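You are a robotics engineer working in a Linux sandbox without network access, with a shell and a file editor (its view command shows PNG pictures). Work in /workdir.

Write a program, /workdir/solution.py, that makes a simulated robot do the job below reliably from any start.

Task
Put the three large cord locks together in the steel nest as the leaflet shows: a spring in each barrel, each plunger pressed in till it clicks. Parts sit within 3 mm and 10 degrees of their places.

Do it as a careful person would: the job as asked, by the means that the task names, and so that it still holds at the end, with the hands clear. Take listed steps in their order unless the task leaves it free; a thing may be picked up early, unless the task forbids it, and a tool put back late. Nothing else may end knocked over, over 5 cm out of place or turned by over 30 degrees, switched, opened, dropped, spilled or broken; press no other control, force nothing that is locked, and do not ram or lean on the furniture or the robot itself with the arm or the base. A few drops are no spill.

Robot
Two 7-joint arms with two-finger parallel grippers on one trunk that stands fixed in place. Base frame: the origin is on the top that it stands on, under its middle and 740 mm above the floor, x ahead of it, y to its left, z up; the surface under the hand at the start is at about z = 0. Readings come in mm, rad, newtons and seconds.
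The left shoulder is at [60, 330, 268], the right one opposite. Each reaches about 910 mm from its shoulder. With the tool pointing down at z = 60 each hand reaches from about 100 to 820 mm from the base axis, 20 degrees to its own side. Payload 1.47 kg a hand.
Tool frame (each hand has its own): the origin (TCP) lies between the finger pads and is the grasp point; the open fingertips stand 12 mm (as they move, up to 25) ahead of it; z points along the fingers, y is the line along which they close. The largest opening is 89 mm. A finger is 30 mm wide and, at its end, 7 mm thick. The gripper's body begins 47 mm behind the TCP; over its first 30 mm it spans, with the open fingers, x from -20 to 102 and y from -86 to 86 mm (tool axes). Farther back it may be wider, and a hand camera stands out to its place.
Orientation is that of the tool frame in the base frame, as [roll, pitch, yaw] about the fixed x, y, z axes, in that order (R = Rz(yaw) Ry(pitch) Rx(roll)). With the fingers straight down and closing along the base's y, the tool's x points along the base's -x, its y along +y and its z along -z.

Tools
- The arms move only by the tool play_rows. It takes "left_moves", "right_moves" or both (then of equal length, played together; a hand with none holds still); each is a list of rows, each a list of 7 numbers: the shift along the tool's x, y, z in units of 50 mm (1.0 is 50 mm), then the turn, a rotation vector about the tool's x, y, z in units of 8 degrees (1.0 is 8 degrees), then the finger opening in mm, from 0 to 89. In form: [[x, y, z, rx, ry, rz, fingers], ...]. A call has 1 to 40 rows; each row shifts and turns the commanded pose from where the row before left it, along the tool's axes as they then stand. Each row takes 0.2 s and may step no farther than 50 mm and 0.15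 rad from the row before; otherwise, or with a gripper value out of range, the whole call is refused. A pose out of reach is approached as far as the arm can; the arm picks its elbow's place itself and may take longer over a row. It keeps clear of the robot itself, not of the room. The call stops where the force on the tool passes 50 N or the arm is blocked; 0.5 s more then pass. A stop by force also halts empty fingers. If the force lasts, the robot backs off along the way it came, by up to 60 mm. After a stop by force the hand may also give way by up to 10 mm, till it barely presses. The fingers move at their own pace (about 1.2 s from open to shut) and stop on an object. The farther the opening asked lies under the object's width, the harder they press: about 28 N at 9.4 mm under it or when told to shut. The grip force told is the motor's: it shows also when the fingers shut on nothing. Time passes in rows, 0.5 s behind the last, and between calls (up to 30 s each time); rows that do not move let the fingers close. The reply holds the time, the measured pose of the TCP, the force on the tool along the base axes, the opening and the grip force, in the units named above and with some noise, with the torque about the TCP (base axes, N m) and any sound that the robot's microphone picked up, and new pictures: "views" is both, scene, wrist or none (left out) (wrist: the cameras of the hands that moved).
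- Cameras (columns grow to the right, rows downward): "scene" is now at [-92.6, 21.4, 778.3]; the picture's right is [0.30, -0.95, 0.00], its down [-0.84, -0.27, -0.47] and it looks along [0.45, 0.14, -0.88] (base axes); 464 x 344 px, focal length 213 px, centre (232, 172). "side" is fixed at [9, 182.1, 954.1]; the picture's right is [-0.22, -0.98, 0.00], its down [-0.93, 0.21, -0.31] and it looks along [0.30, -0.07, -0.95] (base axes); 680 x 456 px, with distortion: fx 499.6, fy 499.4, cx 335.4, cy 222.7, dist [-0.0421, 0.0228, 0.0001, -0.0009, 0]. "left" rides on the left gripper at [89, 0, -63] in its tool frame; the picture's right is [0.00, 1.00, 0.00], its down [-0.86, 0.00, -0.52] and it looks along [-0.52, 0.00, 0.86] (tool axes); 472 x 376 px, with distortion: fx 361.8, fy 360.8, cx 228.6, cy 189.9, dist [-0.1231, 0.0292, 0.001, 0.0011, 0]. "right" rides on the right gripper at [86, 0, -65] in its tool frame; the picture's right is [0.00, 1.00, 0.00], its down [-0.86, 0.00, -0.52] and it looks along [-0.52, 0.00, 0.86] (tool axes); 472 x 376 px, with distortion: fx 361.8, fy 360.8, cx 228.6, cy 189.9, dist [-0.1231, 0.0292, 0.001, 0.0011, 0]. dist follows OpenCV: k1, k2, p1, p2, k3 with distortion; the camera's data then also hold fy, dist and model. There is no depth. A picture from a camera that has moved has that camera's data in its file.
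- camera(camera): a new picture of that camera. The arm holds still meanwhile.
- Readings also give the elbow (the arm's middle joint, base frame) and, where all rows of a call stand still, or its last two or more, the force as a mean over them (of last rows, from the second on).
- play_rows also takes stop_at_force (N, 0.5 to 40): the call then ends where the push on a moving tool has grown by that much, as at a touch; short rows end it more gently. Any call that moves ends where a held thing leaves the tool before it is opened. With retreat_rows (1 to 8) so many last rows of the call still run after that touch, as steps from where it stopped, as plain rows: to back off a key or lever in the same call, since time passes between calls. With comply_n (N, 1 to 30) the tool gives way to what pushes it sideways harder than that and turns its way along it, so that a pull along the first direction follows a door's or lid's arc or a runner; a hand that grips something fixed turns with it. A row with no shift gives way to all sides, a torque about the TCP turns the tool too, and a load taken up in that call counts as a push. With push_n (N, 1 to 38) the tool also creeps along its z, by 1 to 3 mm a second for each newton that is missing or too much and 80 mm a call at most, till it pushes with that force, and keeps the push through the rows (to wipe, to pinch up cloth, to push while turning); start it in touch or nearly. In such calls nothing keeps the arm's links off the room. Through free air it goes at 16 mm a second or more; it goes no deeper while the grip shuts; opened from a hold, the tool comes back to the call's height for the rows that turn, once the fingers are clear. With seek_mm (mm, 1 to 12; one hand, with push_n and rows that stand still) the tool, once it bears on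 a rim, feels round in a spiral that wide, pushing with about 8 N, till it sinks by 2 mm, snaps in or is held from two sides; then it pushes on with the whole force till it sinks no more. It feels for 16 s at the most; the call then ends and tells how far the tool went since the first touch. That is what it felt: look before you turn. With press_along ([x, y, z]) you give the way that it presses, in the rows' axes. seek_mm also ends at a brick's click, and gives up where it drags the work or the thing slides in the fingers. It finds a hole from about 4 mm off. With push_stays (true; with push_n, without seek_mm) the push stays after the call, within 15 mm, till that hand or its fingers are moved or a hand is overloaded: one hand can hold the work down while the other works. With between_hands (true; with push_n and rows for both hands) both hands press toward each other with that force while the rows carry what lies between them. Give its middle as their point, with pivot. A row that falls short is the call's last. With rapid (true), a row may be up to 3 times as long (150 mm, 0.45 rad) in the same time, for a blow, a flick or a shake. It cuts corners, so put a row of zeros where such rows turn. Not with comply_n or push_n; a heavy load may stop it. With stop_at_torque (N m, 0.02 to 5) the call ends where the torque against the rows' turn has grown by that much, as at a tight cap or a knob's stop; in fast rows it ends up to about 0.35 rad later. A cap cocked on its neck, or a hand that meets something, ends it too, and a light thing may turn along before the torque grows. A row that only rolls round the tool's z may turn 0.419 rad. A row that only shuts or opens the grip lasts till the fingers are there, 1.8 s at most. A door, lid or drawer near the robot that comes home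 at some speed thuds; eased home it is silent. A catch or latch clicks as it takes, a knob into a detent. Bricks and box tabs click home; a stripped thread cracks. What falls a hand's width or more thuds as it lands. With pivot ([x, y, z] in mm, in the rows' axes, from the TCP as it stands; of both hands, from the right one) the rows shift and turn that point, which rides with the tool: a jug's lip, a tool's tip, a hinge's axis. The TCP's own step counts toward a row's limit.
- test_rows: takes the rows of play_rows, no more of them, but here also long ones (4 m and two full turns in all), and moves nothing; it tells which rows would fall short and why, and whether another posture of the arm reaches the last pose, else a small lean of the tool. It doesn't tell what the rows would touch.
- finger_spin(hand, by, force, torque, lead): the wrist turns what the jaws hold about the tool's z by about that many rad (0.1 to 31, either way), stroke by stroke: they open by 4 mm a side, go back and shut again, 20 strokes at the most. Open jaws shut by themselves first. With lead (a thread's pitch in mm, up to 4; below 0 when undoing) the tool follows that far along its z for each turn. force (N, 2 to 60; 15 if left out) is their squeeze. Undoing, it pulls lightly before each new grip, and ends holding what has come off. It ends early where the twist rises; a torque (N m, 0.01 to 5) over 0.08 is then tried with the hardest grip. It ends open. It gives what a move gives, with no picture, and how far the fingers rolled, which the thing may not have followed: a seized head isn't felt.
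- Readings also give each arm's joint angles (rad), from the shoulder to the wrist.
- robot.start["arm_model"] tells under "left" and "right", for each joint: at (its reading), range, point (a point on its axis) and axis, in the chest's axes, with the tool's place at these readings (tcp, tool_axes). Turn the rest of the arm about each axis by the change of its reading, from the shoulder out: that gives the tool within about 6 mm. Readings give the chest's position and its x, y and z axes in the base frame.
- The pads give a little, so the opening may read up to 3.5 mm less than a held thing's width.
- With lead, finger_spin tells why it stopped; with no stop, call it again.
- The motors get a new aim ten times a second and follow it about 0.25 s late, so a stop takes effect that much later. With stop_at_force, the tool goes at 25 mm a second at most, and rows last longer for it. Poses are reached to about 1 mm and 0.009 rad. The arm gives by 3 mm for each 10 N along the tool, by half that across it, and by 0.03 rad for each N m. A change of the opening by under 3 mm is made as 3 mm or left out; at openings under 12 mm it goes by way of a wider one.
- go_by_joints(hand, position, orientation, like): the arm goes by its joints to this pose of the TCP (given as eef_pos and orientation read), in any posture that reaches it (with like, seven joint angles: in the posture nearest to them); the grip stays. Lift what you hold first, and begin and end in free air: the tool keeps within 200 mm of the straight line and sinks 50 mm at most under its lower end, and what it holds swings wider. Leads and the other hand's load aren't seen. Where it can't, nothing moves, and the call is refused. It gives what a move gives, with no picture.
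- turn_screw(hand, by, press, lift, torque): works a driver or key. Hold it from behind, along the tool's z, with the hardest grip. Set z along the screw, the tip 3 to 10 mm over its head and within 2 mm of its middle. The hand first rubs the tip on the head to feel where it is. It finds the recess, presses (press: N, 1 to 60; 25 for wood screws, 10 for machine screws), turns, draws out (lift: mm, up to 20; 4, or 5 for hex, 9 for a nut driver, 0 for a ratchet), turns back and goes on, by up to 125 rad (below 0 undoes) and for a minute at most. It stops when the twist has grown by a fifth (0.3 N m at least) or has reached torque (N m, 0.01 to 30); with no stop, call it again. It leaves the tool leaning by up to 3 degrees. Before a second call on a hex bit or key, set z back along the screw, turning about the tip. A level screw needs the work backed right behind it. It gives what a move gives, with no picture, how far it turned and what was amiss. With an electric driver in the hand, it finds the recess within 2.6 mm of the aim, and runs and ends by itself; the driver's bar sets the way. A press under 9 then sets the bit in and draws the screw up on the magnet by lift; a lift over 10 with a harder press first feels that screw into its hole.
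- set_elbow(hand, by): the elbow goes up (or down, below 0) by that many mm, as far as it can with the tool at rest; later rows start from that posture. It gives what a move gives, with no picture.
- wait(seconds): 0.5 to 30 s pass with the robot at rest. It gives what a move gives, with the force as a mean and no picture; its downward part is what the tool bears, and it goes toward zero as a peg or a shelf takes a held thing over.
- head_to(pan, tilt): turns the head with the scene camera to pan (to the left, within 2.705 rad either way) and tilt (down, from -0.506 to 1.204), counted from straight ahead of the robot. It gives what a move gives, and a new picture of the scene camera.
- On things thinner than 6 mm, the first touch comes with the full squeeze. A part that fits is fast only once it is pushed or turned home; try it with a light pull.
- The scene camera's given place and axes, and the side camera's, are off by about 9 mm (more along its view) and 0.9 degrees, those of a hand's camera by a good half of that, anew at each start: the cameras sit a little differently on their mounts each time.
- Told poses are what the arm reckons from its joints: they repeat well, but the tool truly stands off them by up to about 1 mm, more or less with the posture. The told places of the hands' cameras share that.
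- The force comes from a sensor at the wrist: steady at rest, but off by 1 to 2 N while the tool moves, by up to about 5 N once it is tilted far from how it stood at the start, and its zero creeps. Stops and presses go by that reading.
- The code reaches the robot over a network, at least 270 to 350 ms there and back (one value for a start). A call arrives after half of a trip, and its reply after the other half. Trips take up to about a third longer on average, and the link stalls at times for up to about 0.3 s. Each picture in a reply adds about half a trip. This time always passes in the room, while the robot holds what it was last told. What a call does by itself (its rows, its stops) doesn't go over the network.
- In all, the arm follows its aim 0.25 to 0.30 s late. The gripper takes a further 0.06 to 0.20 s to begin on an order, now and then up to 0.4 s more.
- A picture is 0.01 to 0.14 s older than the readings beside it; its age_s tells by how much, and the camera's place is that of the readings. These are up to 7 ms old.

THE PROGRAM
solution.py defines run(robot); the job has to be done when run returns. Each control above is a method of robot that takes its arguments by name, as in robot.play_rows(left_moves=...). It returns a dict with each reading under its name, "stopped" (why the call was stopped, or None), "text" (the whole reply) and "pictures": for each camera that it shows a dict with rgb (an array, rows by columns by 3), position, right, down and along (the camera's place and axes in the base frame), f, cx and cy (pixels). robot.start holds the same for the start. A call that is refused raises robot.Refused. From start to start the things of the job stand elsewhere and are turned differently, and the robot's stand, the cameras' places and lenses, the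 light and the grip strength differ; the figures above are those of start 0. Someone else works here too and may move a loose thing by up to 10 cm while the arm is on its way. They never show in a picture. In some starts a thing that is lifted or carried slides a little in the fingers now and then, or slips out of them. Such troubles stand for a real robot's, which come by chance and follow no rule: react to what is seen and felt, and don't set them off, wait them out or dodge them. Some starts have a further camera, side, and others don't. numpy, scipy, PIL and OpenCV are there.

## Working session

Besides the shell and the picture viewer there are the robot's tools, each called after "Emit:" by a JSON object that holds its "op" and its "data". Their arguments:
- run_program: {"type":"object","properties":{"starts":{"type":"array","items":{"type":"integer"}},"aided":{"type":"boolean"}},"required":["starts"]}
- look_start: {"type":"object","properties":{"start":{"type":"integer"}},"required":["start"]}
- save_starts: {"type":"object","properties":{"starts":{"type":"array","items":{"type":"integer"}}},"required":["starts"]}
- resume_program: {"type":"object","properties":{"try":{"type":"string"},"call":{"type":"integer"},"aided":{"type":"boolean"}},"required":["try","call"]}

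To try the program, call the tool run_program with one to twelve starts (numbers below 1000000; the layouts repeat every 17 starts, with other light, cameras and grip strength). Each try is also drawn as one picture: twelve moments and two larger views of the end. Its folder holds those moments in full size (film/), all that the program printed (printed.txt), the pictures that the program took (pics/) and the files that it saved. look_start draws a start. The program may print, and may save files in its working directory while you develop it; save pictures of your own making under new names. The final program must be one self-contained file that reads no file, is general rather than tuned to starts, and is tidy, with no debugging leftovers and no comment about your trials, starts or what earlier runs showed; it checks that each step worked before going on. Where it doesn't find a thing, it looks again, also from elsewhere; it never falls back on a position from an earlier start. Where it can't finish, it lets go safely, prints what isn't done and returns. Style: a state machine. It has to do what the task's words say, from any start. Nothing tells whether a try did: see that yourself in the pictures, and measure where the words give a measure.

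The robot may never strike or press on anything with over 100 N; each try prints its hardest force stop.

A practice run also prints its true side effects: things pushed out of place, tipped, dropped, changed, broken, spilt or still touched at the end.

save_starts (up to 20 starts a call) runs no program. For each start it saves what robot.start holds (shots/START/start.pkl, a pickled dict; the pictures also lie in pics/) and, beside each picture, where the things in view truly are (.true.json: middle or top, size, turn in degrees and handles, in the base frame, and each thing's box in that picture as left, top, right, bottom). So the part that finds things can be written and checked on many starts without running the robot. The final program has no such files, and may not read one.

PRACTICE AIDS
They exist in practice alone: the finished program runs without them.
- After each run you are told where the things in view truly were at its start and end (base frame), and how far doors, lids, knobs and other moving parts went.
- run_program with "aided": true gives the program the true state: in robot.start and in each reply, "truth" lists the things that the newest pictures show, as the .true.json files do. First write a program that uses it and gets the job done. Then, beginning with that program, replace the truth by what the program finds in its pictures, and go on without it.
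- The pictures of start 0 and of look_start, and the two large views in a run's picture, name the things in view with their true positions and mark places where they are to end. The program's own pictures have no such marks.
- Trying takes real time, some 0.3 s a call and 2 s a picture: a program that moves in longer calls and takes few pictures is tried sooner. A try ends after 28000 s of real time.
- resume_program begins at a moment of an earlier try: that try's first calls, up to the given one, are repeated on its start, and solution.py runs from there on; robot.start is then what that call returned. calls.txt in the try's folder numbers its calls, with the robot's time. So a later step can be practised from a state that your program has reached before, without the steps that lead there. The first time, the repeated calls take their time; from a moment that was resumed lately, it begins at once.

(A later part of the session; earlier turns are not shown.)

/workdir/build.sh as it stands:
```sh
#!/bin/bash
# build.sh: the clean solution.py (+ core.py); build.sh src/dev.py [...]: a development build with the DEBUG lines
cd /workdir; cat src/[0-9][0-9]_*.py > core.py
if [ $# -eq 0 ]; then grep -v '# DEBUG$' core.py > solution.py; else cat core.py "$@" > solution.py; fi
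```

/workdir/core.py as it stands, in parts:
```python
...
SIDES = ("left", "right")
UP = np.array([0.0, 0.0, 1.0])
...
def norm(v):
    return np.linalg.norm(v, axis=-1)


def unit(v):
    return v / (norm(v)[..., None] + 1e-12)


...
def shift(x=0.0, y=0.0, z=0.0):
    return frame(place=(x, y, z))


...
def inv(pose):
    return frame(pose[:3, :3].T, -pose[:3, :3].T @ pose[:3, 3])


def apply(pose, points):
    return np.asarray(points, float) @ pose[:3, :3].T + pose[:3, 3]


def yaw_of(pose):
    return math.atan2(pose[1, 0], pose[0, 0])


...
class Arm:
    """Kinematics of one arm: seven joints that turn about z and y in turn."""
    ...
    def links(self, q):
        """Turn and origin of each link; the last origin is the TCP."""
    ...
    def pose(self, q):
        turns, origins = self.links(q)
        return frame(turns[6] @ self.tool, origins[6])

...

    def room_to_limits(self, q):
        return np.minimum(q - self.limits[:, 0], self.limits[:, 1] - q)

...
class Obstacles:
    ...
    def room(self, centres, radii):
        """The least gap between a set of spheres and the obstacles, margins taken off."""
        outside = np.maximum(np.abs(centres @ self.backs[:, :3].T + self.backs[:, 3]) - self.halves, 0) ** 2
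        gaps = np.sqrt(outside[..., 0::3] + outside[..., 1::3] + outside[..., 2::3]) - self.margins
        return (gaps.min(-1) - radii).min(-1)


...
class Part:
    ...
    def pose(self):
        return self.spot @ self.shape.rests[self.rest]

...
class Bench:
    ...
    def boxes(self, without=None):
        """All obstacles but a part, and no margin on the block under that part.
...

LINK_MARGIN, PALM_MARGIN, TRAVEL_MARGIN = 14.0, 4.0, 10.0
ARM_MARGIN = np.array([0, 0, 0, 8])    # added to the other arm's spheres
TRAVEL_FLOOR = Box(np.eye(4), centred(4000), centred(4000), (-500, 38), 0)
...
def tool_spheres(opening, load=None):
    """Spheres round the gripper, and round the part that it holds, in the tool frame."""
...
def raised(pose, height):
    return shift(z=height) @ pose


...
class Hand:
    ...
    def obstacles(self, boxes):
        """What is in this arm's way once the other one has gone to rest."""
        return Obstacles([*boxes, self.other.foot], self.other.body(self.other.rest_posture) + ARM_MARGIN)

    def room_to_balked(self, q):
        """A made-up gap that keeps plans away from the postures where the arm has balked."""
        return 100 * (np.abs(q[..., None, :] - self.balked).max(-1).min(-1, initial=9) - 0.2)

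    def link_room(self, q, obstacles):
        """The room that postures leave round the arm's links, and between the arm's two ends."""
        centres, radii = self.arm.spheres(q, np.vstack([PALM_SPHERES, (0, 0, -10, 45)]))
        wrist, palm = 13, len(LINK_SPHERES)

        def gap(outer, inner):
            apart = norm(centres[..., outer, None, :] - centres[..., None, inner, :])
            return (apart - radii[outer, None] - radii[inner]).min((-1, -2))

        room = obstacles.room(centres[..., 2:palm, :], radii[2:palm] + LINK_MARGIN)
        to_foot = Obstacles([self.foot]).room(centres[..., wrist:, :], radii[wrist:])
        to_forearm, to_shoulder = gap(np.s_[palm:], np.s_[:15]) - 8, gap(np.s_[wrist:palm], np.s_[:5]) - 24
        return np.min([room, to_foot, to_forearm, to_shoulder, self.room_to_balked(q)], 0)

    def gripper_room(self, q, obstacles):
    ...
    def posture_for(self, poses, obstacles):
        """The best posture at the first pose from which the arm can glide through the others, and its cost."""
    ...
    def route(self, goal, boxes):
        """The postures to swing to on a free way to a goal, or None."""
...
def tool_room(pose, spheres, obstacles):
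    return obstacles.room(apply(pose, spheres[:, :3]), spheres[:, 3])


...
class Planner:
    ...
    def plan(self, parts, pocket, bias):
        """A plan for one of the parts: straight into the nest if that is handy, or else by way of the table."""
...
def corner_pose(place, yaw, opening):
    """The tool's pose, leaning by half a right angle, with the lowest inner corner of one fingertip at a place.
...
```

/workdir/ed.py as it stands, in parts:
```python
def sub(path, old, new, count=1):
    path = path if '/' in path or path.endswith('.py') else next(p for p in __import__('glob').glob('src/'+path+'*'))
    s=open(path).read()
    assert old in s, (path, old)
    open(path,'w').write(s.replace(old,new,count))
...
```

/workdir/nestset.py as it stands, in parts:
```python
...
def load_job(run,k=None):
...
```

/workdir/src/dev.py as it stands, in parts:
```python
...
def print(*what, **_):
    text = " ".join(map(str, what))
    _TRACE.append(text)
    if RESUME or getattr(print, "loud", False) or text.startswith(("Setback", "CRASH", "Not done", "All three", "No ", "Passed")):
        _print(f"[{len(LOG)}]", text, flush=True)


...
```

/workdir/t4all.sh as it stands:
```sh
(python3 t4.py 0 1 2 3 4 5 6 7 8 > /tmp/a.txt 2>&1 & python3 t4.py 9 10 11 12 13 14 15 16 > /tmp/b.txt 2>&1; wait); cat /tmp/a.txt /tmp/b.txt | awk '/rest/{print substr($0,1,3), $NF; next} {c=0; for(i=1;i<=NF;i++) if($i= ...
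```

```bash
cd /workdir && cat > t70.py <<'EOF'
from t4 import *
np.set_printoptions(precision=2,suppress=True,linewidth=200)
rows=pickle.load(open('/tmp/swings.pkl','rb'))
rows=[r for r in rows if r[0]>='036' and not r[7]]
span=np.array([np.abs(r[5]-r[3]).max() for r in rows]); dt=np.array([r[6] for r in rows])
D=np.array([np.abs(r[5]-r[3]) for r in rows])
import matplotlib
EOF
cat > t70.py <<'EOF'
from t4 import *
np.set_printoptions(precision=2,suppress=True,linewidth=200)
rows=pickle.load(open('/tmp/swings.pkl','rb'))
rows=[r for r in rows if r[0]>='036' and not r[7]]
s=pickle.load(open('shots/275/start.pkl','rb')); A={h:Arm(s,h) for h in SIDES}
span=np.array([np.abs(r[5]-r[3]).max() for r in rows]); dt=np.array([r[6] for r in rows])
def length(r):
    p=A[r[2]].links(r[3]+np.linspace(0,1,21)[:,None]*(r[5]-r[3]))[1][:,6]; return norm(np.diff(p,axis=0)).sum()
L=np.array([length(r) for r in rows])
print(len(rows))
for lo in np.arange(0,5,0.25):
    m=(span>=lo)&(span<lo+0.25)
    if m.any(): print(lo,m.sum(),np.percentile(dt[m],[0,10,50,90,99,100]))
from scipy.optimize import least_squares
f=lambda x: x[0]+np.maximum(span*x[1],L*x[2])
x=least_squares(lambda x:f(x)-dt,[1,1,0.003],loss='soft_l1',f_scale=0.2).x; print(x)
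res=dt-f(x); print(np.percentile(res,[1,10,50,90,95,98,99]))
for k in np.argsort(-res)[:40]: r=rows[k]; print(r[0],r[1],r[2],r[3],r[5],round(r[6],1),round(res[k],1))
print(rows[res.argmax()][8][:1500])
EOF
python3 t70.py
```

```text
1661
0.0 88 [ 1.1   1.2   1.4   3.9   8.24 11.2 ]
0.25 186 [ 1.3  1.4  1.8  3.4 11.  11.9]
0.5 340 [ 1.6   1.79  2.3   3.4   9.91 12.2 ]
0.75 235 [ 1.9   2.    2.5   3.86  7.87 17.5 ]
1.0 217 [2.2  2.3  2.5  3.6  7.04 8.4 ]
1.25 129 [2.4  2.5  2.7  4.34 7.79 8.  ]
1.5 144 [ 2.7   2.9   3.1   4.    9.68 12.9 ]
1.75 84 [ 3.    3.2   3.7   4.7  13.46 15.2 ]
2.0 77 [ 3.2   3.4   3.6   4.64 13.47 13.7 ]
2.25 48 [ 3.5   3.77  4.3   6.01 13.15 13.2 ]
2.5 40 [3.9  4.   4.5  5.1  7.46 8.9 ]
2.75 16 [4.2  4.25 4.45 5.25 5.38 5.4 ]
3.0 9 [4.5  4.58 4.9  6.38 6.67 6.7 ]
3.25 10 [ 5.1   5.19  5.9   6.74 12.73 13.4 ]
3.5 4 [ 5.2   5.2   5.65 13.31 16.09 16.4 ]
3.75 3 [5.3  5.32 5.4  6.12 6.28 6.3 ]
4.0 5 [5.8  5.84 6.6  6.78 6.89 6.9 ]
4.25 8 [5.9  5.9  6.75 8.13 8.19 8.2 ]
4.5 5 [ 6.3   6.38  7.1  11.62 12.41 12.5 ]
4.75 2 [ 6.5   7.02  9.1  11.18 11.65 11.7 ]
[1.29 1.19 0.  ]
[-0.9  -0.37 -0.09  1.16  2.59  5.51  8.56]
038_start103 215 right [ 0.58 -0.18 -0.34  2.62  0.35  1.12 -2.57] [-0.21 -0.37 -0.09  1.66 -0.03  1.84 -1.61] 17.5 14.5
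038_start118 233 right [ 0.85 -0.16 -0.12  2.62  0.62  0.95 -2.32] [ 0.05 -0.26 -0.05  2.14  0.32  1.4  -0.35] 15.2 11.6
038_start118 247 left [ 0.73  0.23  0.2   2.14  0.42  1.14 -2.46] [ 1.06 -0.11  0.15  2.58  0.03  0.67  1.19] 16.4 10.8
038_start118 390 right [ 1.6  -0.29 -0.55  2.68  0.14  1.18 -2.65] [ 0.41 -0.33 -0.25  2.17  0.08  1.51 -0.51] 13.7 9.9
038_start118 258 left [ 0.9   0.1   0.04  2.34  0.71  0.9  -2.18] [ 1.08  0.01  0.16  2.44  0.    0.68 -1.9 ] 11.9 9.8
038_start118 315 left [ 0.96  0.09  0.27  2.39  0.8   0.74 -2.01] [ 0.46 -0.14  0.15  2.03  0.41  1.29 -1.83] 12.2 9.7
038_start106 183 right [ 1.02 -0.18 -0.16  2.62  0.43  1.11 -2.53] [ 0.75  0.29  0.12  2.07  0.61  0.98 -2.15] 11.7 9.7
038_start118 281 left [ 0.9   0.17  0.19  2.27  0.72  0.83 -2.07] [ 1.32  0.2  -0.    2.2   0.    0.74 -0.26] 13.1 9.7
038_start118 451 left [ 0.87  0.44  0.17  1.85  0.42  1.18 -2.33] [ 1.37  0.21 -0.02  2.19  0.01  0.74 -0.23] 13.4 9.6
038_start118 412 left [ 0.85  0.35  0.32  2.    0.44  1.07 -2.24] [ 0.73  0.26  0.27  1.98  0.47  1.16 -2.25] 11.2 9.6
038_start118 269 left [ 0.83  0.21  0.17  2.22  0.68  0.88 -2.1 ] [ 1.33  0.23 -0.09  2.16  0.04  0.75 -0.36] 12.9 9.5
038_start118 332 left [ 0.88  0.28  0.42  2.13  0.5   0.98 -2.17] [ 0.52 -0.04  0.12  1.9   0.26  1.41 -1.92] 11.9 9.3
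038_start103 75 left [ 0.92  0.81  0.03  1.42  0.59  1.46 -2.44] [ 1.38  0.27 -0.24  2.3   2.3   0.52 -2.56] 12.6 9.3
038_start118 369 right [ 0.84 -0.43  0.01  2.85  0.44  1.15 -2.56] [ 0.74 -0.76  0.42  2.95  0.63  1.15 -0.14] 13.2 9.0
038_start118 353 left [ 0.85  0.29  0.45  2.13  0.48  0.98 -2.17] [ 0.49 -0.04  0.15  1.9   0.24  1.41 -1.92] 11.6 9.0
038_start118 429 right [ 1.05 -0.27 -0.38  2.69  0.26  1.14 -2.6 ] [ 0.78 -0.73  0.26  2.87  0.58  1.19 -0.22] 13.1 9.0
038_start106 138 left [ 0.23  0.22  0.26  2.27  0.86  0.56 -1.82] [ 0.23 -0.28  0.26  2.27  0.86  0.56 -1.82] 11.0 8.8
038_start118 294 left [ 0.97  0.33  0.2   2.03  0.49  1.07 -2.28] [ 0.64 -0.02 -0.06  1.85  0.25  1.46 -1.97] 10.9 8.4
038_start106 128 left [ 1.04  0.61  0.17  1.28  0.47  1.22 -1.59] [ 1.36  0.42 -0.21  1.99 -0.72  0.65  1.74] 13.4 8.1
038_start114 22 right [ 1.02  0.4  -0.03  1.84  0.02  0.9  -0.58] [ 1.23  0.33 -0.11  2.08  0.06  0.73  1.71] 10.3 6.3
043_start224 21 left [ 1.07  0.51 -0.1   1.68  0.06  0.95  0.16] [ 0.91  0.66 -0.04  1.55  0.03  0.94  0.4 ] 7.8 6.2
038_start106 179 right [ 0.73  0.2   0.27  2.18 -0.6   1.12  2.41] [ 0.5  -0.26  0.08  2.73 -0.73  0.85  2.17] 8.2 6.2
038_start109 21 right [ 1.1   0.4  -0.11  1.84  0.05  0.9  -0.6 ] [ 1.26  0.52  0.02  1.78 -0.02  0.84 -0.93] 8.0 6.1
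038_start105 22 left [ 1.06  0.5  -0.09  1.69  0.06  0.95  0.17] [ 0.89  0.66 -0.01  1.55  0.01  0.93  0.42] 7.7 6.1
038_start106 188 right [-0.11 -0.22 -0.85  2.58  0.18  1.15 -2.59] [-0.28 -0.31 -0.38  2.77  0.38  1.02 -2.45] 7.7 5.9
038_start108 21 left [ 1.04  0.51 -0.07  1.68  0.04  0.96  0.17] [ 0.85  0.43  0.08  1.93 -0.05  0.78 -0.69] 8.0 5.7
038_start106 165 right [ 0.66  0.17  0.45  1.84  0.27  0.68 -0.65] [ 0.3  -0.09  0.09  1.75  0.12  1.26  0.51] 8.4 5.7
038_start106 177 right [ 0.86  0.03  0.4   2.38 -0.44  1.16  2.58] [ 0.73  0.2   0.27  2.18 -0.6   1.12  2.41] 7.4 5.7
038_start106 181 right [ 0.5  -0.26  0.08  2.73 -0.73  0.85  2.17] [ 1.02 -0.18 -0.16  2.62  0.43  1.11 -2.53] 12.5 5.6
038_start104 21 left [ 1.01  0.5  -0.03  1.69  0.02  0.95  0.19] [ 1.07  0.36 -0.13  2.04  0.07  0.74  0.71] 7.5 5.6
038_start106 190 right [-0.28 -0.31 -0.38  2.77  0.38  1.02 -2.45] [-0.45 -0.33 -0.46  2.77  0.22  1.1  -2.57] 7.1 5.6
038_start107 26 right [ 1.24  0.26 -0.08  2.05  0.03  0.83 -0.43] [ 1.43  0.47 -0.06  2.01  1.05  0.26  1.78] 9.5 5.6
038_start106 175 right [ 0.54 -0.38  0.27  2.78 -0.31  1.14  2.53] [ 0.86  0.03  0.4   2.38 -0.44  1.16  2.58] 7.5 5.5
037_start7 136 left [ 0.34 -0.22 -0.1   2.25  0.52  1.31 -2.04] [ 0.1   0.13  0.48  2.39 -0.1   0.65 -2.6 ] 7.6 5.5
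038_start106 204 right [-0.32  0.13 -0.4   2.26  0.49  1.19 -2.59] [-1.1  -0.51 -0.53  2.83  0.05  1.22 -2.58] 7.8 5.5
038_start106 199 right [ 0.82  0.31  0.32  2.05  0.45  1.08 -2.28] [ 0.79 -0.19  0.34  2.05  0.46  1.08 -2.28] 7.5 5.5
046_start275 22 left [ 1.01  0.51 -0.03  1.68  0.02  0.96  0.18] [ 0.91  0.66 -0.03  1.55  0.02  0.93  0.41] 7.0 5.4
038_start106 197 right [ 0.39  0.36  0.33  2.03  0.62  0.78 -1.85] [ 0.82  0.31  0.32  2.05  0.45  1.08 -2.28] 7.5 5.4
038_start112 21 left [ 1.06  0.51 -0.08  1.69  0.05  0.95  0.16] [ 0.9   0.39 -0.05  1.99  0.02  0.76  0.77] 7.3 5.3
038_start116 22 left [ 1.03  0.51 -0.05  1.68  0.03  0.96  0.18] [ 1.15  0.63 -0.06  1.39 -0.31  1.21  1.21] 7.8 5.3
time_s: 419.6
left_eef_pos: [389.8, 330.1, 350.2]
left_orientation: [-3.14, 0.0, -1.642]
left_force: [-0.1, -0.2, -0.1]
left_ft_torque: [0.01, -0.04, 0.0]
left_gripper_width: 60.1
left_grip_force: 0.0
left_joint angles: [-0.047, -0.501, 0.035, 2.161, 0.016, 1.48, -1.66]
left_elbow: [-34.1, 324.0, 549.9]
right_eef_pos: [369.3, -443.4, 480.3]
right_orientation: [-3.14, -0.002, 1.295]
right_force: [0.4, 1.0, 0.0]
right_ft_torque: [-0.16, 0.05, 0.02]
right_gripper_width: 59.7
right_grip_force: 0.0
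right_joint angles: [-0.215, -0.367, -0.094, 1.662, -0.033, 1.845, -1.606]
right_elbow: [3.9, -323.0, 560.0]
chest position: [0.1, -0.0, 268.1]
chest axes: [[1.0, -0.0001, 0.0], [0.0001, 1.0, 0.0], [0.0, 0.0, 1.0]]
head pan, tilt: [-0.288, 1.154]
```

```bash
cd /workdir && cp core.py solution.py && cat >> solution.py <<'EOF'

def run(robot):
    np.set_printoptions(precision=2, suppress=True, linewidth=160)
    arm = Arm(robot.start, 'left')
    t = [0]
    def go(q):
        q = np.array(q); goal = arm.pose(q)
        try:
            r = robot.go_by_joints(hand='left', position=goal[:3, 3].tolist(), like=q.tolist(), orientation=Rotation.from_matrix(goal[:3, :3]).as_euler("xyz").tolist())
        except robot.Refused as e:
            print(q, 'refused', e); return
        print(q, goal[:3, 3], '->', np.array(r['left_joint angles']), np.array(r['left_eef_pos']), round(r['time_s'] - t[0], 1), r['stopped']); t[0] = r['time_s']
    a = [0.696, -0.73, -0.138, 2.087, -0.447, 1.187, 0.007]
    go([0, -0.63, 0, 1.85, 0, 1.92, -1.64])
    go(a)
    go([0, -1.13, 0, 1.85, 0, 1.92, -1.64])
    go([0, -0.63, 0, 1.85, 0, 1.92, -1.64])
    go([0, -1.13, 0, 1.85, 0, 1.92, -1.64])
    go(a)
    go([0, -0.93, 0, 1.85, 0, 1.92, -1.64])
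    go(a)
    go([0, -1.33, 0, 1.85, 0, 1.92, -1.64])
    go(a)
EOF
```

```text
(no output)
```

Emit:
{"op": "run_program", "data": {"starts": [0]}}

```text
start 0: the program ran to its end; ended at 31 s after 10 calls; force stops 0; side effects: none; picture: runs/054_start0/film.png
truly, at the start (base frame, mm): large lock barrel middle [296.0, 327.0, 18.0], turned 49.0 degrees; large lock spring middle [434.0, 88.0, 7.0], turned 46.0 degrees; large lock barrel middle [451.0, 184.0, 18.0], turned -175.0 degrees; large lock spring middle [247.0, -108.0, 7.0], turned 153.0 degrees; large lock barrel middle [299.0, 83.0, 18.0], turned 155.0 degrees; large lock plunger middle [232.0, 188.0, 6.0], turned 7.0 degrees; large lock plunger middle [442.0, 247.0, 6.0], turned -54.0 degrees; large lock plunger middle [220.0, -154.0, 6.0], turned 104.0 degrees; leaflet middle [609.0, 96.0, 133.0], turned -85.0 degrees; barrel rack middle [368.0, 315.0, 9.0], turned -90.0 degrees; plunger rack middle [368.0, -65.0, 9.0], turned -90.0 degrees
truly, at the end (base frame, mm): large lock barrel middle [296.0, 327.0, 18.0], turned 49.0 degrees; large lock spring middle [434.0, 88.0, 7.0], turned 46.0 degrees; large lock barrel middle [451.0, 184.0, 18.0], turned -175.0 degrees; large lock spring middle [247.0, -108.0, 7.0], turned 153.0 degrees; large lock barrel middle [299.0, 83.0, 18.0], turned 155.0 degrees; large lock plunger middle [232.0, 188.0, 6.0], turned 7.0 degrees; large lock plunger middle [442.0, 247.0, 6.0], turned -54.0 degrees; large lock plunger middle [220.0, -154.0, 6.0], turned 104.0 degrees; leaflet middle [609.0, 96.0, 133.0], turned -85.0 degrees; plunger rack middle [368.0, -65.0, 9.0], turned -90.0 degrees; barrel rack middle [368.0, 315.0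, 9.0], turned -90.0 degrees
[ 0.   -0.63  0.    1.85  0.    1.92 -1.64] [301.17 329.99 479.48] -> [ 0.03 -0.63 -0.01  1.85 -0.01  1.92 -1.63] [301.2 330.2 479.6] 5.9 None
[ 0.7  -0.73 -0.14  2.09 -0.45  1.19  0.01] [420.61 219.65 516.92] -> [ 0.66 -0.73 -0.12  2.09 -0.42  1.18 -0.01] [421.  219.4 517.3] 2.9 None
[ 0.   -1.13  0.    1.85  0.    1.92 -1.64] [170.27 329.99 569.18] -> [-1.93 -1.01 -0.11  1.7   0.69  2.55 -3.06] [170.6 329.8 568.8] 4.5 None
[ 0.   -0.63  0.    1.85  0.    1.92 -1.64] [301.17 329.99 479.48] -> [ 0.02 -0.63 -0.01  1.85 -0.01  1.92 -1.63] [301.1 329.6 479.5] 3.5 None
[ 0.   -1.13  0.    1.85  0.    1.92 -1.64] refused it found no way there; nothing moved
[ 0.7  -0.73 -0.14  2.09 -0.45  1.19  0.01] [420.61 219.65 516.92] -> [ 0.66 -0.73 -0.12  2.09 -0.42  1.18 -0.01] [420.2 219.3 516.9] 3.4 None
[ 0.   -0.93  0.    1.85  0.    1.92 -1.64] [227.91 329.99 541.28] -> [ 0.04 -0.93 -0.    1.85 -0.02  1.92 -1.62] [227.7 329.3 541.6] 2.9 None
[ 0.7  -0.73 -0.14  2.09 -0.45  1.19  0.01] [420.61 219.65 516.92] -> [ 0.66 -0.72 -0.12  2.09 -0.42  1.18 -0.01] [420.6 218.9 516.8] 2.9 None
[ 0.   -1.33  0.    1.85  0.    1.92 -1.64] [108.24 329.99 585.07] -> [ 1.64 -1.    0.34  1.72 -0.67  2.46 -0.35] [108.1 329.8 585.3] 2.6 None
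[ 0.7  -0.73 -0.14  2.09 -0.45  1.19  0.01] [420.61 219.65 516.92] -> [ 0.66 -0.73 -0.12  2.09 -0.43  1.18 -0.01] [420.7 219.8 517.2] 2.6 None
```

```bash
cd /workdir && ./build.sh && md5sum solution.py
```

```text
e54827e11735665e0aa4df20f924dfe5  solution.py
```

```bash
cd /workdir && cat > t71.py <<'EOF'
from t4 import *
import glob
np.set_printoptions(precision=2,suppress=True,linewidth=220)
s=pickle.load(open('shots/275/start.pkl','rb')); A={h:Arm(s,h) for h in SIDES}
def feats(side,q):
    arm=A[side]; turns,o=arm.links(q); reach=o[4]-o[0]; along=unit(reach); sd=unit(np.cross(UP,along)); out=np.cross(along,sd)
    e=o[3]-o[0]; return math.atan2(e@sd,e@out), norm(reach[:2]), o[3][2], o[3][0]
rows=[]
for f in sorted(glob.glob('runs/0[1234]*/log.pkl')):
    try: start,log=pickle.load(open(f,'rb'))
    except Exception as e: continue
    if 'arm_model' not in start: continue
    rd=dict(start)
    for k,item in enumerate(log):
        if len(item)!=3: break
        n,a,r=item
        if n=='go_by_joints' and a.get('like') is not None:
            sd=a['hand']; like=np.array(a['like']); q0=np.array(rd[sd+'_joint angles'])
            if isinstance(r,str): rows.append((f.split('/')[1],k+1,sd,q0,like,None,r))
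            elif not r['stopped']: rows.append((f.split('/')[1],k+1,sd,q0,like,np.array(r[sd+'_joint angles']),''))
        if not isinstance(r,str): rd.update({x:y for x,y in r.items() if x!='pictures'})
pickle.dump(rows,open('/tmp/swings2.pkl','wb'))
print(len(rows)); seen=set()
for f,k,sd,q0,like,q,why in rows:
    sw,rr,ez,ex=feats(sd,like); key=(sd,tuple(like.round(1)))
    if key in seen: continue
    seen.add(key)
    big=q is not None and np.abs((q-like)[3:]).max()>0.06
    if abs(sw)>1.0 or rr<70 or q is None or big:
        print(f,k,sd,like,'sw %.2f r %.0f'%(sw,rr),'REFUSED '+why[:30] if q is None else (q-like),'BIG'*int(big))
for q in ([0,-1.13,0,1.85,0,1.92,-1.64],[0,-0.93,0,1.85,0,1.92,-1.64],[0,-1.33,0,1.85,0,1.92,-1.64],[-1.93,-1.01,-0.11,1.7,0.69,2.55,-3.06],[1.64,-1.,0.34,1.72,-0.67,2.46,-0.35]): print(q,np.round(feats('left',np.array(q)),2))
EOF
python3 t71.py | cut -c1-200 | tail -90
```

```text
033_start10 80 right [-0.63 -0.55  0.13  2.26 -0.76  0.07  0.49] sw 0.11 r 242 REFUSED it found no way there; nothing 
033_start10 82 right [-0.52 -0.74 -0.11  2.68 -0.82  0.08  0.69] sw -0.11 r 191 REFUSED it found no way there; nothing 
033_start10 84 right [-0.67 -1.64  0.04  2.52 -2.14 -1.03  0.64] sw 3.00 r 81 REFUSED it found no way there; nothing 
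033_start10 86 right [-0.65 -0.59  0.13  2.56 -0.84 -0.03  0.61] sw 0.10 r 228 REFUSED it found no way there; nothing 
033_start10 88 right [-0.18 -0.48  0.2   2.6  -0.7  -0.23  0.67] sw 0.11 r 246 REFUSED it found no way there; nothing 
033_start10 90 right [-0.71 -1.39  0.06  2.35 -2.17 -1.12  0.74] sw 2.67 r 46 REFUSED it found no way there; nothing 
033_start10 93 right [-0.35 -0.45  0.01  2.31 -0.83 -0.12  0.58] sw 0.01 r 270 REFUSED it found no way there; nothing 
033_start10 95 right [-0.85 -1.07  0.06  1.91 -2.14 -1.41  0.8 ] sw 2.43 r 37 [ 0.01 -0.    0.   -0.   -0.01  0.01  0.01] 
033_start10 97 right [-0.61 -0.54  0.12  2.03 -0.8  -0.11  0.61] sw 0.11 r 233 REFUSED it found no way there; nothing 
033_start10 99 right [-0.47 -0.76  0.1   2.16 -0.5   0.24  0.59] sw 0.19 r 162 REFUSED it found no way there; nothing 
033_start10 102 right [-0.42 -0.53  0.12  1.93 -0.93 -0.07  0.84] sw 0.12 r 225 REFUSED it found no way there; nothing 
033_start10 104 right [-0.79 -0.91  0.16  1.79 -1.56 -0.7   1.13] sw 1.27 r 68 [ 0.04  0.   -0.   -0.   -0.03  0.03  0.01] 
033_start10 105 right [-0.58 -0.48  0.16  2.16 -0.55  0.23  0.81] sw 0.12 r 263 REFUSED it found no way there; nothing 
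033_start10 107 right [-0.61 -0.87  0.19  1.66 -1.53 -0.52  1.34] sw 1.56 r 75 [ 0.03  0.01  0.    0.   -0.02  0.02 -0.  ] 
033_start10 108 right [-0.44 -0.62  0.18  1.84 -1.01 -0.02  1.13] sw 0.28 r 178 REFUSED it found no way there; nothing 
033_start10 109 right [ 0.16 -0.59  0.13  2.27 -1.24  0.26  1.89] sw 0.12 r 230 REFUSED it found no way there; nothing 
033_start14 215 right [ 1.55 -1.31 -0.14  2.11 -0.05  0.6   1.73] sw -2.52 r 96 [-1.44  0.24 -0.07 -0.12  1.54  0.89 -0.84] BIG
033_start14 217 right [ 2.49 -0.74  0.29  2.06 -0.94  0.41  2.61] sw 0.49 r 179 [-0.07 -0.02  0.03  0.01  0.1  -0.04 -0.06] BIG
033_start14 223 right [ 2.19 -1.19  0.25  1.8  -0.12  1.78 -1.31] sw 2.34 r 162 REFUSED it found no way there; nothing 
033_start14 225 right [ 2.35 -1.05  0.02  1.77 -0.46  0.52 -0.81] sw 3.01 r 57 [-1.09  0.63 -0.43 -1.07 -1.33 -1.8   2.43] BIG
033_start15 158 right [ 0.6   0.24  0.07  2.09 -0.07  1.32 -0.08] sw -0.02 r 423 REFUSED it found no way there; nothing 
033_start3 192 right [ 0.74 -0.34 -0.68  2.46  1.21  0.81  1.2 ] sw -0.24 r 298 REFUSED it found no way there; nothing 
033_start3 194 right [ 0.79 -0.76 -0.62  2.47  1.22  0.74  1.21] sw -0.60 r 237 REFUSED it found no way there; nothing 
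033_start3 196 right [ 1.2  -1.02 -1.32  2.87  2.65 -0.07  2.61] sw -1.00 r 217 [ 0.    0.01  0.02  0.   -0.04 -0.    0.06] BIG
033_start3 197 right [ 0.86 -0.41 -0.65  2.42  1.23  0.54  1.23] sw -0.29 r 293 REFUSED it found no way there; nothing 
033_start3 199 right [ 1.17 -1.73 -1.22  2.86  2.66 -0.11  2.67] sw -1.72 r 208 REFUSED it found no way there; nothing 
033_start3 202 right [ 0.79 -0.4  -0.45  2.37  1.43  0.45  1.19] sw -0.21 r 290 REFUSED it found no way there; nothing 
033_start3 204 right [ 0.98 -1.45 -0.76  2.6   2.01  0.09  2.02] sw -1.54 r 206 [-0.62  0.44  0.19  0.1  -0.1   0.64  0.45] BIG
033_start3 205 right [ 0.42 -0.41  0.08  2.02 -0.16  1.32 -0.2 ] sw 0.05 r 276 REFUSED it found no way there; nothing 
033_start7 210 left [ 1.65 -0.95 -0.3   2.52 -0.    2.04 -2.66] sw 0.52 r 157 REFUSED it found no way there; nothing 
038_start103 268 left [0.93 0.49 0.03 1.75 0.42 1.24 0.76] sw 0.01 r 501 REFUSED it found no way there; nothing 
038_start103 364 right [ 0.12 -0.17  0.67  2.53 -0.25  1.47 -1.27] sw 0.11 r 303 REFUSED it found no way there; nothing 
038_start104 119 left [ 0.   -1.13 -0.    1.85 -0.    1.92 -1.64] sw 3.13 r 76 [-0.02 -0.   -0.    0.    0.01 -0.   -0.01] 
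038_start104 222 right [-0.27 -0.41  1.5   2.93 -1.    0.81  2.68] sw 0.41 r 200 REFUSED it found no way there; nothing 
038_start105 162 right [ 0.97 -0.28 -0.67  2.52  1.22  0.72  1.28] sw -0.19 r 295 REFUSED it found no way there; nothing 
038_start106 145 right [ 0.59 -0.98 -0.35  2.52 -0.07  2.07 -2.7 ] sw -0.62 r 159 REFUSED it found no way there; nothing 
038_start107 8 left [-0.72 -1.57  0.    2.78  0.34  1.49 -0.64] sw -0.09 r 2 [ 0.04  0.   -0.01  0.   -0.03 -0.01  0.03] 
038_start107 184 left [ 0.77  0.02 -0.33  2.42  0.27  1.3   0.28] sw -0.01 r 338 REFUSED it found no way there; nothing 
038_start118 192 right [ 1.1  -0.26 -0.26  2.23  0.08  1.22  0.31] sw -0.08 r 323 REFUSED it found no way there; nothing 
038_start118 193 right [ 1.92  0.03 -0.9   2.34  0.15  1.33  1.51] sw 0.03 r 355 REFUSED it found no way there; nothing 
038_start118 297 right [ 0.58 -0.97  0.77  3.04  0.72  1.05  2.24] sw 0.69 r 152 REFUSED it found no way there; nothing 
038_start118 324 right [ 2.34 -1.24  0.01  2.88 -0.52  1.64  1.82] sw 0.02 r 87 [-0.08 -0.01  0.05  0.01  0.04 -0.04 -0.07] BIG
038_start118 335 right [ 0.73 -1.18  0.92  3.04  0.89  1.24  2.38] sw 0.97 r 150 REFUSED it found no way there; nothing 
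038_start118 345 right [ 2.6  -1.59  0.02  2.98 -0.53  1.72  1.46] sw 0.13 r 29 [-0.03 -0.    0.02  0.    0.02 -0.02 -0.03] 
038_start118 368 right [ 0.63 -1.08  0.85  3.05  0.81  1.15  2.28] sw 0.84 r 149 REFUSED it found no way there; nothing 
038_start118 375 right [ 0.65 -1.04  0.79  3.04  0.79  1.14  1.98] sw 0.77 r 150 REFUSED it found no way there; nothing 
038_start118 404 right [ 2.36 -1.23  0.02  2.87 -0.5   1.65  1.84] sw 0.04 r 88 [-0.1  -0.01  0.06  0.01  0.05 -0.04 -0.08] BIG
038_start118 428 right [ 0.49 -1.2   0.94  3.04  0.91  1.26  2.14] sw 1.00 r 150 REFUSED it found no way there; nothing 
038_start118 435 right [ 0.52 -1.15  0.86  3.02  0.87  1.25  1.84] sw 0.91 r 152 REFUSED it found no way there; nothing 
042_start208 24 right [-0.04 -1.34  1.84  2.96  0.58  1.26  1.95] sw 1.37 r 184 REFUSED it found no way there; nothing 
042_start208 27 right [-0.03 -1.22  1.39  2.92  0.44  1.28  1.37] sw 1.20 r 204 REFUSED it found no way there; nothing 
042_start208 28 right [-0.03 -1.16  1.17  2.9   0.37  1.3   1.08] sw 1.10 r 201 [ 0.01  0.03 -0.02  0.   -0.03 -0.01  0.02] 
042_start208 32 right [ 0.01 -1.15  1.54  2.95  0.38  1.23  1.79] sw 1.15 r 196 REFUSED it found no way there; nothing 
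042_start208 35 right [ 0.09 -0.95  1.46  2.96  0.16  1.22  2.16] sw 0.94 r 193 REFUSED it found no way there; nothing 
042_start208 36 right [ 0.15 -0.76  1.26  2.96 -0.05  1.21  2.26] sw 0.72 r 193 REFUSED it found no way there; nothing 
042_start208 41 right [ 0.11 -0.94  1.47  2.96  0.16  1.25  2.25] sw 0.94 r 193 REFUSED it found no way there; nothing 
042_start208 45 right [ 1.08 -1.01  1.8   3.08  0.41  0.99  1.98] sw 1.06 r 149 REFUSED it found no way there; nothing 
042_start208 46 right [ 0.6  -0.64  1.43  3.02 -0.08  1.12  2.46] sw 0.63 r 175 REFUSED it found no way there; nothing 
042_start208 47 right [ 0.36 -0.45  1.25  2.99 -0.33  1.19  2.7 ] sw 0.43 r 185 REFUSED it found no way there; nothing 
042_start208 50 right [ 0.56 -0.47  1.23  3.   -0.28  1.19  2.65] sw 0.44 r 182 REFUSED it found no way there; nothing 
042_start208 53 right [ 0.68 -0.48  1.19  3.   -0.27  1.19  2.63] sw 0.44 r 181 REFUSED it found no way there; nothing 
042_start208 56 right [ 0.72 -0.5   1.2   3.   -0.25  1.18  2.61] sw 0.46 r 180 REFUSED it found no way there; nothing 
042_start208 61 right [ 1.   -0.64  1.35  3.04 -0.04  1.11  2.4 ] sw 0.63 r 170 REFUSED it found no way there; nothing 
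042_start208 62 right [ 0.96 -0.46  1.13  3.01 -0.27  1.18  2.61] sw 0.41 r 177 REFUSED it found no way there; nothing 
042_start208 65 right [ 1.08 -0.49  1.11  3.02 -0.23  1.17  2.57] sw 0.43 r 175 REFUSED it found no way there; nothing 
042_start208 73 right [ 1.2  -0.66  1.31  3.05 -0.02  1.1   2.36] sw 0.64 r 167 REFUSED it found no way there; nothing 
042_start208 74 right [ 1.27 -0.49  1.07  3.03 -0.23  1.15  2.54] sw 0.43 r 172 REFUSED it found no way there; nothing 
042_start208 82 right [ 1.3  -0.68  1.29  3.05 -0.01  1.08  2.34] sw 0.65 r 166 REFUSED it found no way there; nothing 
042_start208 83 right [ 1.42 -0.52  1.04  3.04 -0.22  1.13  2.51] sw 0.45 r 169 REFUSED it found no way there; nothing 
042_start208 88 right [ 1.35 -0.7   1.29  3.06 -0.01  1.07  2.32] sw 0.66 r 164 REFUSED it found no way there; nothing 
042_start208 95 right [ 1.3  -0.61  1.26  3.06 -0.17  1.08  2.41] sw 0.57 r 163 REFUSED it found no way there; nothing 
042_start208 96 right [ 1.41 -0.4   0.99  3.05 -0.47  1.12  2.62] sw 0.34 r 166 REFUSED it found no way there; nothing 
042_start208 99 right [ 1.46 -0.46  0.99  3.05 -0.38  1.13  2.56] sw 0.38 r 166 REFUSED it found no way there; nothing 
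042_start208 102 right [ 1.48 -0.49  0.99  3.05 -0.35  1.13  2.54] sw 0.40 r 166 REFUSED it found no way there; nothing 
042_start208 105 right [ 1.49 -0.49  0.99  3.05 -0.34  1.14  2.54] sw 0.40 r 167 REFUSED it found no way there; nothing 
042_start208 110 right [ 1.37 -0.67  1.27  3.06 -0.06  1.09  2.34] sw 0.64 r 164 REFUSED it found no way there; nothing 
042_start208 117 right [ 1.55 -0.54  0.99  3.04 -0.25  1.14  2.48] sw 0.45 r 168 REFUSED it found no way there; nothing 
042_start208 123 right [ 1.55 -0.54  1.    3.05 -0.24  1.13  2.48] sw 0.45 r 167 REFUSED it found no way there; nothing 
042_start208 126 right [ 1.57 -0.56  1.    3.05 -0.22  1.13  2.47] sw 0.47 r 166 REFUSED it found no way there; nothing 
042_start208 201 right [-0.02  0.02  0.81  2.53 -0.22  1.47 -1.29] sw -0.02 r 314 REFUSED it found no way there; nothing 
043_start218 172 left [-0.04 -0.93  0.02  1.85  0.01  1.92 -1.66] sw -0.33 r 22 REFUSED it found no way there; nothing 
043_start225 168 right [ 1.74 -1.2  -1.03  3.08 -1.01  1.23  0.12] sw -1.03 r 148 [-0.04  0.06  0.06  0.01  0.05 -0.06 -0.03] BIG
043_start225 185 right [ 0.26 -0.14  0.62  2.45 -0.21  1.47 -1.23] sw 0.09 r 319 REFUSED it found no way there; nothing 
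043_start237 6 right [ 0.68 -1.32 -0.    2.79 -0.34  1.24  0.68] sw -0.01 r 62 [ 0.  0. -0. -0. -0.  0.  0.] 
046_start273 8 right [-0.92 -1.5  -0.04  2.8   0.4   1.53 -0.92] sw -0.41 r 21 [-0.03  0.    0.01 -0.    0.02  0.01 -0.02] 
[0, -1.13, 0, 1.85, 0, 1.92, -1.64] [   3.14   74.98  440.24 -182.81]
[0, -0.93, 0, 1.85, 0, 1.92, -1.64] [   0.     22.09  485.02 -143.72]
[0, -1.33, 0, 1.85, 0, 1.92, -1.64] [   3.14  169.07  388.59 -212.23]
[-1.93, -1.01, -0.11, 1.7, 0.69, 2.55, -3.06] [  2.47  77.11 467.79 131.98]
[1.64, -1.0, 0.34, 1.72, -0.67, 2.46, -0.35] [ -1.81 148.37 467.72  57.64]
```

```bash
cd /workdir && cat ed.py | head -30 && python3 - <<'EOF'
from ed import *
sub('60','''LINK_MARGIN, PALM_MARGIN, TRAVEL_MARGIN = 14.0, 4.0, 10.0
''','''PALM_MARGIN, TRAVEL_MARGIN = 4.0, 10.0
LINK_MARGINS = np.array([14, 14, 14, 14, 11, 7])    # the arm picks its elbow's place itself, which moves the wrist less
LEAST_ELBOW_RISE = 25.0                # with a lower elbow the arm may end a swing in a posture of its own choice
''')
sub('60','''        room = obstacles.room(centres[..., 2:palm, :], radii[2:palm] + LINK_MARGIN)
''','''        room = obstacles.room(centres[..., 2:palm, :], radii[2:palm] + LINK_MARGINS[self.arm.sphere_link[2:]])
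''')
sub('60','''        return np.min([room, to_foot, to_forearm, to_shoulder, self.room_to_balked(q)], 0)
''','''        rise = self.arm.elbow_rise(q) - LEAST_ELBOW_RISE
        return np.min([room, to_foot, to_forearm, to_shoulder, rise, self.room_to_balked(q)], 0)
''')
sub('20','''    def room_to_limits(self, q):
''','''    def elbow_rise(self, q):
        """How much higher the elbow is than the nearest point of the line from the shoulder to the wrist."""
        origins = self.links(q)[1] - self.shoulder
        elbow, along = origins[..., 3, :], unit(origins[..., 4, :])
        return elbow[..., 2] - (elbow * along).sum(-1) * along[..., 2]

    def room_to_limits(self, q):
''')
EOF
./build.sh && python3 lint.py 120; sed -n 1,48p src/10_geom.py | grep -n "def unit" -A4
cat > t72.py <<'EOF'
"""Routes for the travels of logged runs."""
from nestset import *
import time
def travels(run):
    start,log=pickle.load(open(run+'/log.pkl','rb')); snaps=pickle.load(open(run+'/snaps.pkl','rb'))
    rd=dict(start); cur=None
    for k,(n,a,r) in enumerate(log):
        if cur and not (n=='go_by_joints' and a['hand']==cur[1]): yield cur; cur=None
        if n=='go_by_joints':
            if not cur: cur=[k,a['hand'],dict(rd),None,max(x for x in snaps if x<=k)]
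            cur[3]=np.array(a['like'])
        if not isinstance(r,str): rd.update({x:y for x,y in r.items() if x!='pictures'})
    if cur: yield cur
for run in sys.argv[1:]:
    n=bad=via=0; t0=time.time()
    for k,side,rd,goal,snap in travels(run):
        if snap==0: continue
        job=load_job(run,snap); h=job.hands[side=='right']; h.readings.update(rd)
        for x in job.hands: x.balked=np.zeros((0,7))
        if job.bench is None: continue
        b=job.bench
        if h.load is None and job.plan and job.plan.part in b.loose and False: pass
        r=h.route(goal,b.boxes()); n+=1; via+=bool(r and len(r)>1)
        if r is None:
            keep=S.LEAST_ELBOW_RISE; S.LEAST_ELBOW_RISE=-999; old=h.route(goal,b.boxes()); S.LEAST_ELBOW_RISE=keep
            if old is not None: bad+=1; print('  ',run,k+1,side,h.q,goal,'rise',h.arm.elbow_rise(h.q).round(),h.arm.elbow_rise(goal).round(),flush=True)
    print(run,int(run.split('start')[1])%17,n,'via',via,'bad',bad,round(time.time()-t0),flush=True)
EOF
(python3 t72.py runs/043_* runs/046_* > /tmp/a.txt 2>&1 & python3 t72.py runs/038_* > /tmp/b.txt 2>&1; wait); cat /tmp/a.txt /tmp/b.txt | cut -c1-200
```

```text
def sub(path, old, new, count=1):
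    path = path if '/' in path or path.endswith('.py') else next(p for p in __import__('glob').glob('src/'+path+'*'))
    s=open(path).read()
    assert old in s, (path, old)
    open(path,'w').write(s.replace(old,new,count))
def cut(path, begin, end, new):
    path = path if '/' in path or path.endswith('.py') else next(p for p in __import__('glob').glob('src/'+path+'*'))
    s=open(path).read()
    i=s.index(begin); j=s.index(end,i) if end else len(s)
    open(path,'w').write(s[:i]+new+s[j:])
unused local no_bias _grasp
unused local no_bias _hand
unused def __str__
unused local change_of_hands _grasp
undefined set() 2451 lines
40:def unit(v):
41-    return v / (norm(v)[..., None] + 1e-12)
42-
43-
44-def frame(turn=np.eye(3), place=(0, 0, 0)):
runs/043_start216 12 45 via 12 bad 0 1
runs/043_start217 13 47 via 8 bad 0 1
runs/043_start218 14 42 via 13 bad 0 1
runs/043_start219 15 46 via 13 bad 0 1
runs/043_start220 16 59 via 18 bad 0 2
runs/043_start224 3 48 via 6 bad 0 1
runs/043_start225 4 41 via 12 bad 0 1
runs/043_start236 15 50 via 13 bad 0 1
runs/043_start237 16 41 via 15 bad 0 1
runs/043_start242 4 47 via 14 bad 0 1
runs/046_start273 1 10 via 5 bad 0 0
runs/046_start275 3 40 via 8 bad 0 1
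runs/038_start102 0 40 via 10 bad 0 1
runs/038_start103 1 57 via 14 bad 0 1
runs/038_start104 2 59 via 16 bad 0 2
runs/038_start105 3 44 via 9 bad 0 1
runs/038_start106 4 54 via 13 bad 0 2
runs/038_start107 5 51 via 15 bad 0 1
runs/038_start108 6 41 via 7 bad 0 1
runs/038_start109 7 40 via 9 bad 0 1
runs/038_start112 10 46 via 12 bad 0 1
runs/038_start114 12 45 via 10 bad 0 2
runs/038_start116 14 45 via 11 bad 0 1
runs/038_start118 16 95 via 16 bad 0 3
```

```bash
cd /workdir && cat > t73.py <<'EOF'
from nestset import *
job=load_job('runs/046_start275',max(k for k in pickle.load(open('runs/046_start275/snaps.pkl','rb')) if k<90)); b=job.bench; h=job.hands[0]
h.readings['left_joint angles']=[1.417, 0.182, -0.278, 2.314, -0.923, 0.464, 1.686]; h.readings['left_gripper_width']=59.5
job.hands[1].readings['right_joint angles']=job.hands[1].rest_posture
r=h.route(h.rest_posture,b.boxes()); print(np.array(r),[h.arm.elbow_rise(q).round() for q in r])
for run in ('runs/046_start273','runs/038_start103','runs/038_start116','runs/043_start218'):
  for dy in (0,-3,-6,-9):
    job=load_job(run); b=job.bench; b.leaflet=b.leaflet@S.shift(y=dy)
    out=[]
    for pocket in range(3):
      mouth=b.pocket(pocket,S.NEST_TOP)
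      poses=[S.corner_pose(mouth@S.shift(-24),S.yaw_of(mouth)+t,48) for t in np.radians([90,-90])]
      s=''
      for h in job.hands:
        for k,pose in enumerate(poses):
          obs,sp,above=h.obstacles(b.boxes()),S.tool_spheres(48),S.raised(pose,22)
          if min(S.tool_room(pose,sp[:len(S.PALM_SPHERES)],obs),S.tool_room(above,sp,obs))>5 and h.posture_for([above,S.raised(pose,-10)],obs)[0] is not None: s+=h.side[0]+str(k)
      out.append(s)
    print(run,b.crowded,dy,S.apply(S.inv(b.nest),b.leaflet[:3,3]).round(1),out)
EOF
python3 t73.py; bash t4all.sh
```

```text
[[ 1.57  0.09 -0.25  2.39 -0.92  0.4   1.63]
 [ 0.16 -0.73  0.02  1.92  0.01  1.87 -1.69]
 [ 0.   -0.63 -0.    1.85 -0.    1.92 -1.64]] [np.float64(263.0), np.float64(63.0), np.float64(72.0)]
runs/046_start273 {1} 0 [ 33.4 140.4  -0. ] ['l0r0r1', 'l0r0', 'l0r0']
runs/046_start273 {1} -3 [ 33.5 137.4  -0. ] ['l0r0r1', 'l0r0', 'l0r0']
runs/046_start273 {1} -6 [ 33.5 134.4  -0. ] ['l0r0r1', 'l0r0', 'l0r0']
runs/046_start273 {1} -9 [ 33.5 131.4  -0. ] ['r1', '', '']
runs/038_start103 {1} 0 [ 35.8 143.3  -0.1] ['l0r0r1', 'l0r0', 'l0r0']
runs/038_start103 {1} -3 [ 35.9 140.3  -0.1] ['l0r0r1', 'l0r0', 'l0r0']
runs/038_start103 {1} -6 [ 35.9 137.3  -0.1] ['l0r0r1', 'l0r0', 'l0r0']
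runs/038_start103 {1} -9 [ 36.  134.3  -0.1] ['r1', 'l0r0', 'l0r0']
runs/038_start116 {2} 0 [ -1.5 151.2   0.2] ['l0l1r0r1', 'l0l1r0', 'l0l1r0r1']
runs/038_start116 {2} -3 [ -1.5 148.2   0.2] ['l0l1r0r1', 'l0l1r0', 'l0l1r0r1']
runs/038_start116 {2} -6 [ -1.4 145.2   0.2] ['l0l1r0r1', 'l0l1r0', 'l0l1r0r1']
runs/038_start116 {2} -9 [ -1.4 142.2   0.2] ['l0l1r0r1', 'l0l1r0', 'l0l1r0r1']
runs/043_start218 {2} 0 [ -2.8 151.1  -0.3] ['l0l1r0', 'l0l1r0', 'l0l1r0r1']
runs/043_start218 {2} -3 [ -2.8 148.1  -0.3] ['l0l1r0', 'l0l1r0', 'l0l1r0r1']
runs/043_start218 {2} -6 [ -2.8 145.1  -0.3] ['l0l1r0', 'l0l1r0', 'l0l1r0r1']
runs/043_start218 {2} -9 [ -2.8 142.1  -0.3] ['l0l1r0', 'l0l1r0', 'l0l1r0r1']
0 l 8
   plunger (flat) at (442, 247) left cost 1.5 grasp 0.0 w 18 tilt 0 STAGED plunger (flat) at (268, 125) 1.0 2.3s
1 l 7
   plunger (flat) at (346, -219) left cost 2.6 grasp 0.9 w 18 tilt 20 STAGED plunger (flat) at (168, -205) 1.0 2.5s
   plunger (flat) at (216, -55) left cost 4.5 grasp 0.9 w 18 tilt 20 STAGED plunger (flat) at (168, -205) 2.5 2.8s
2 l 9
   plunger (flat) at (374, -286) right cost 4.0 grasp 2.0 w 18 tilt 45  0.2s
   plunger (flat) at (273, -120) left cost 1.9 grasp 0.1 w 18 tilt 0 STAGED plunger (flat) at (313, -217) 1.2 1.7s
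3 l 9
   plunger (flat) at (387, -264) right cost 2.5 grasp 0.8 w 18 tilt 40  0.1s
   plunger (flat) at (326, -156) right cost 3.9 grasp 0.0 w 18 tilt 55  0.1s
4 l 7
   plunger (flat) at (201, -160) left cost 3.9 grasp 0.3 w 18 tilt 0 STAGED plunger (flat) at (168, -175) 2.5 2.5s
   plunger (flat) at (191, -271) left cost 6.1 grasp 1.3 w 18 tilt 32 STAGED plunger (flat) at (168, -205) 3.7 1.8s
5 l 8
   plunger (flat) at (300, 125) left cost 2.7 grasp 1.4 w 12 tilt 0 STAGED plunger (flat) at (348, 125) 0.9 1.5s
   plunger (flat) at (194, 83) left cost 1.5 grasp 0.0 w 18 tilt 0 STAGED plunger (flat) at (348, 125) 0.9 1.5s
6 l 9
   plunger (flat) at (468, -98) left cost 3.1 grasp 0.8 w 18 tilt 40  0.1s
   plunger (flat) at (355, -23) right cost 3.1 grasp 0.8 w 18 tilt 40  0.1s
7 l 8
   plunger (flat) at (449, 187) right cost 1.0 grasp 0.0 w 18 tilt 0 STAGED plunger (flat) at (448, 125) 0.7 1.6s
8 l 9
   plunger (flat) at (327, -238) right cost 1.8 grasp 0.0 w 18 tilt 0 STAGED plunger (flat) at (313, -217) 1.2 2.0s
9 l 8
   plunger (flat) at (442, -129) left cost 3.5 grasp 1.3 w 18 tilt 40  0.1s
   plunger (flat) at (471, -81) left cost 2.6 grasp 0.8 w 18 tilt 40  0.1s
10  9
   barrel (upright) at (108, 26) right cost 3.1 grasp 2.5 w 20 tilt 15  0.1s
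   spring (upright) at (443, -218) right cost 2.9 grasp 2.5 w 8 tilt 0  0.1s
   plunger (flat) at (282, -94) left cost 3.1 grasp 1.4 w 12 tilt 0 STAGED plunger (flat) at (313, -217) 1.2 1.8s
11  9
   plunger (flat) at (178, -20) left cost 2.9 grasp 0.3 w 18 tilt 47  0.2s
12  8
   spring (upright) at (449, -154) right cost 4.9 grasp 4.5 w 8 tilt 0  3.3s
   plunger (flat) at (457, 206) right cost 1.2 grasp 0.0 w 18 tilt 0 STAGED plunger (flat) at (268, 155) 1.0 1.8s
   plunger (flat) at (323, 67) right cost 3.1 grasp 1.8 w 30 tilt 0 STAGED plunger (flat) at (268, 125) 1.0 1.9s
13  7
14  8
   plunger (flat) at (346, -67) right cost 1.5 grasp 0.0 w 18 tilt 0 STAGED plunger (flat) at (441, -90) 0.6 1.8s
15  9
   barrel (edge) at (249, -1) left cost 1.5 grasp 0.0 w 15 tilt 0 STAGED barrel (edge) at (271, -175) 1.2 2.5s
   plunger (flat) at (593, -228) right cost 1.7 grasp 0.0 w 18 tilt 0 STAGED plunger (flat) at (441, -90) 0.7 1.5s
   plunger (flat) at (340, -222) left cost 1.5 grasp 0.0 w 18 tilt 0 STAGED plunger (flat) at (313, -217) 1.0 1.9s
16  9
   plunger (flat) at (230, -498) right cost 3.1 grasp 0.3 w 18 tilt 47 STAGED plunger (flat) at (218, -225) 1.6 2.5s
   plunger (flat) at (367, -325) left cost 4.1 grasp 0.9 w 18 tilt 20 STAGED plunger (flat) at (218, -225) 2.3 2.0s
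```

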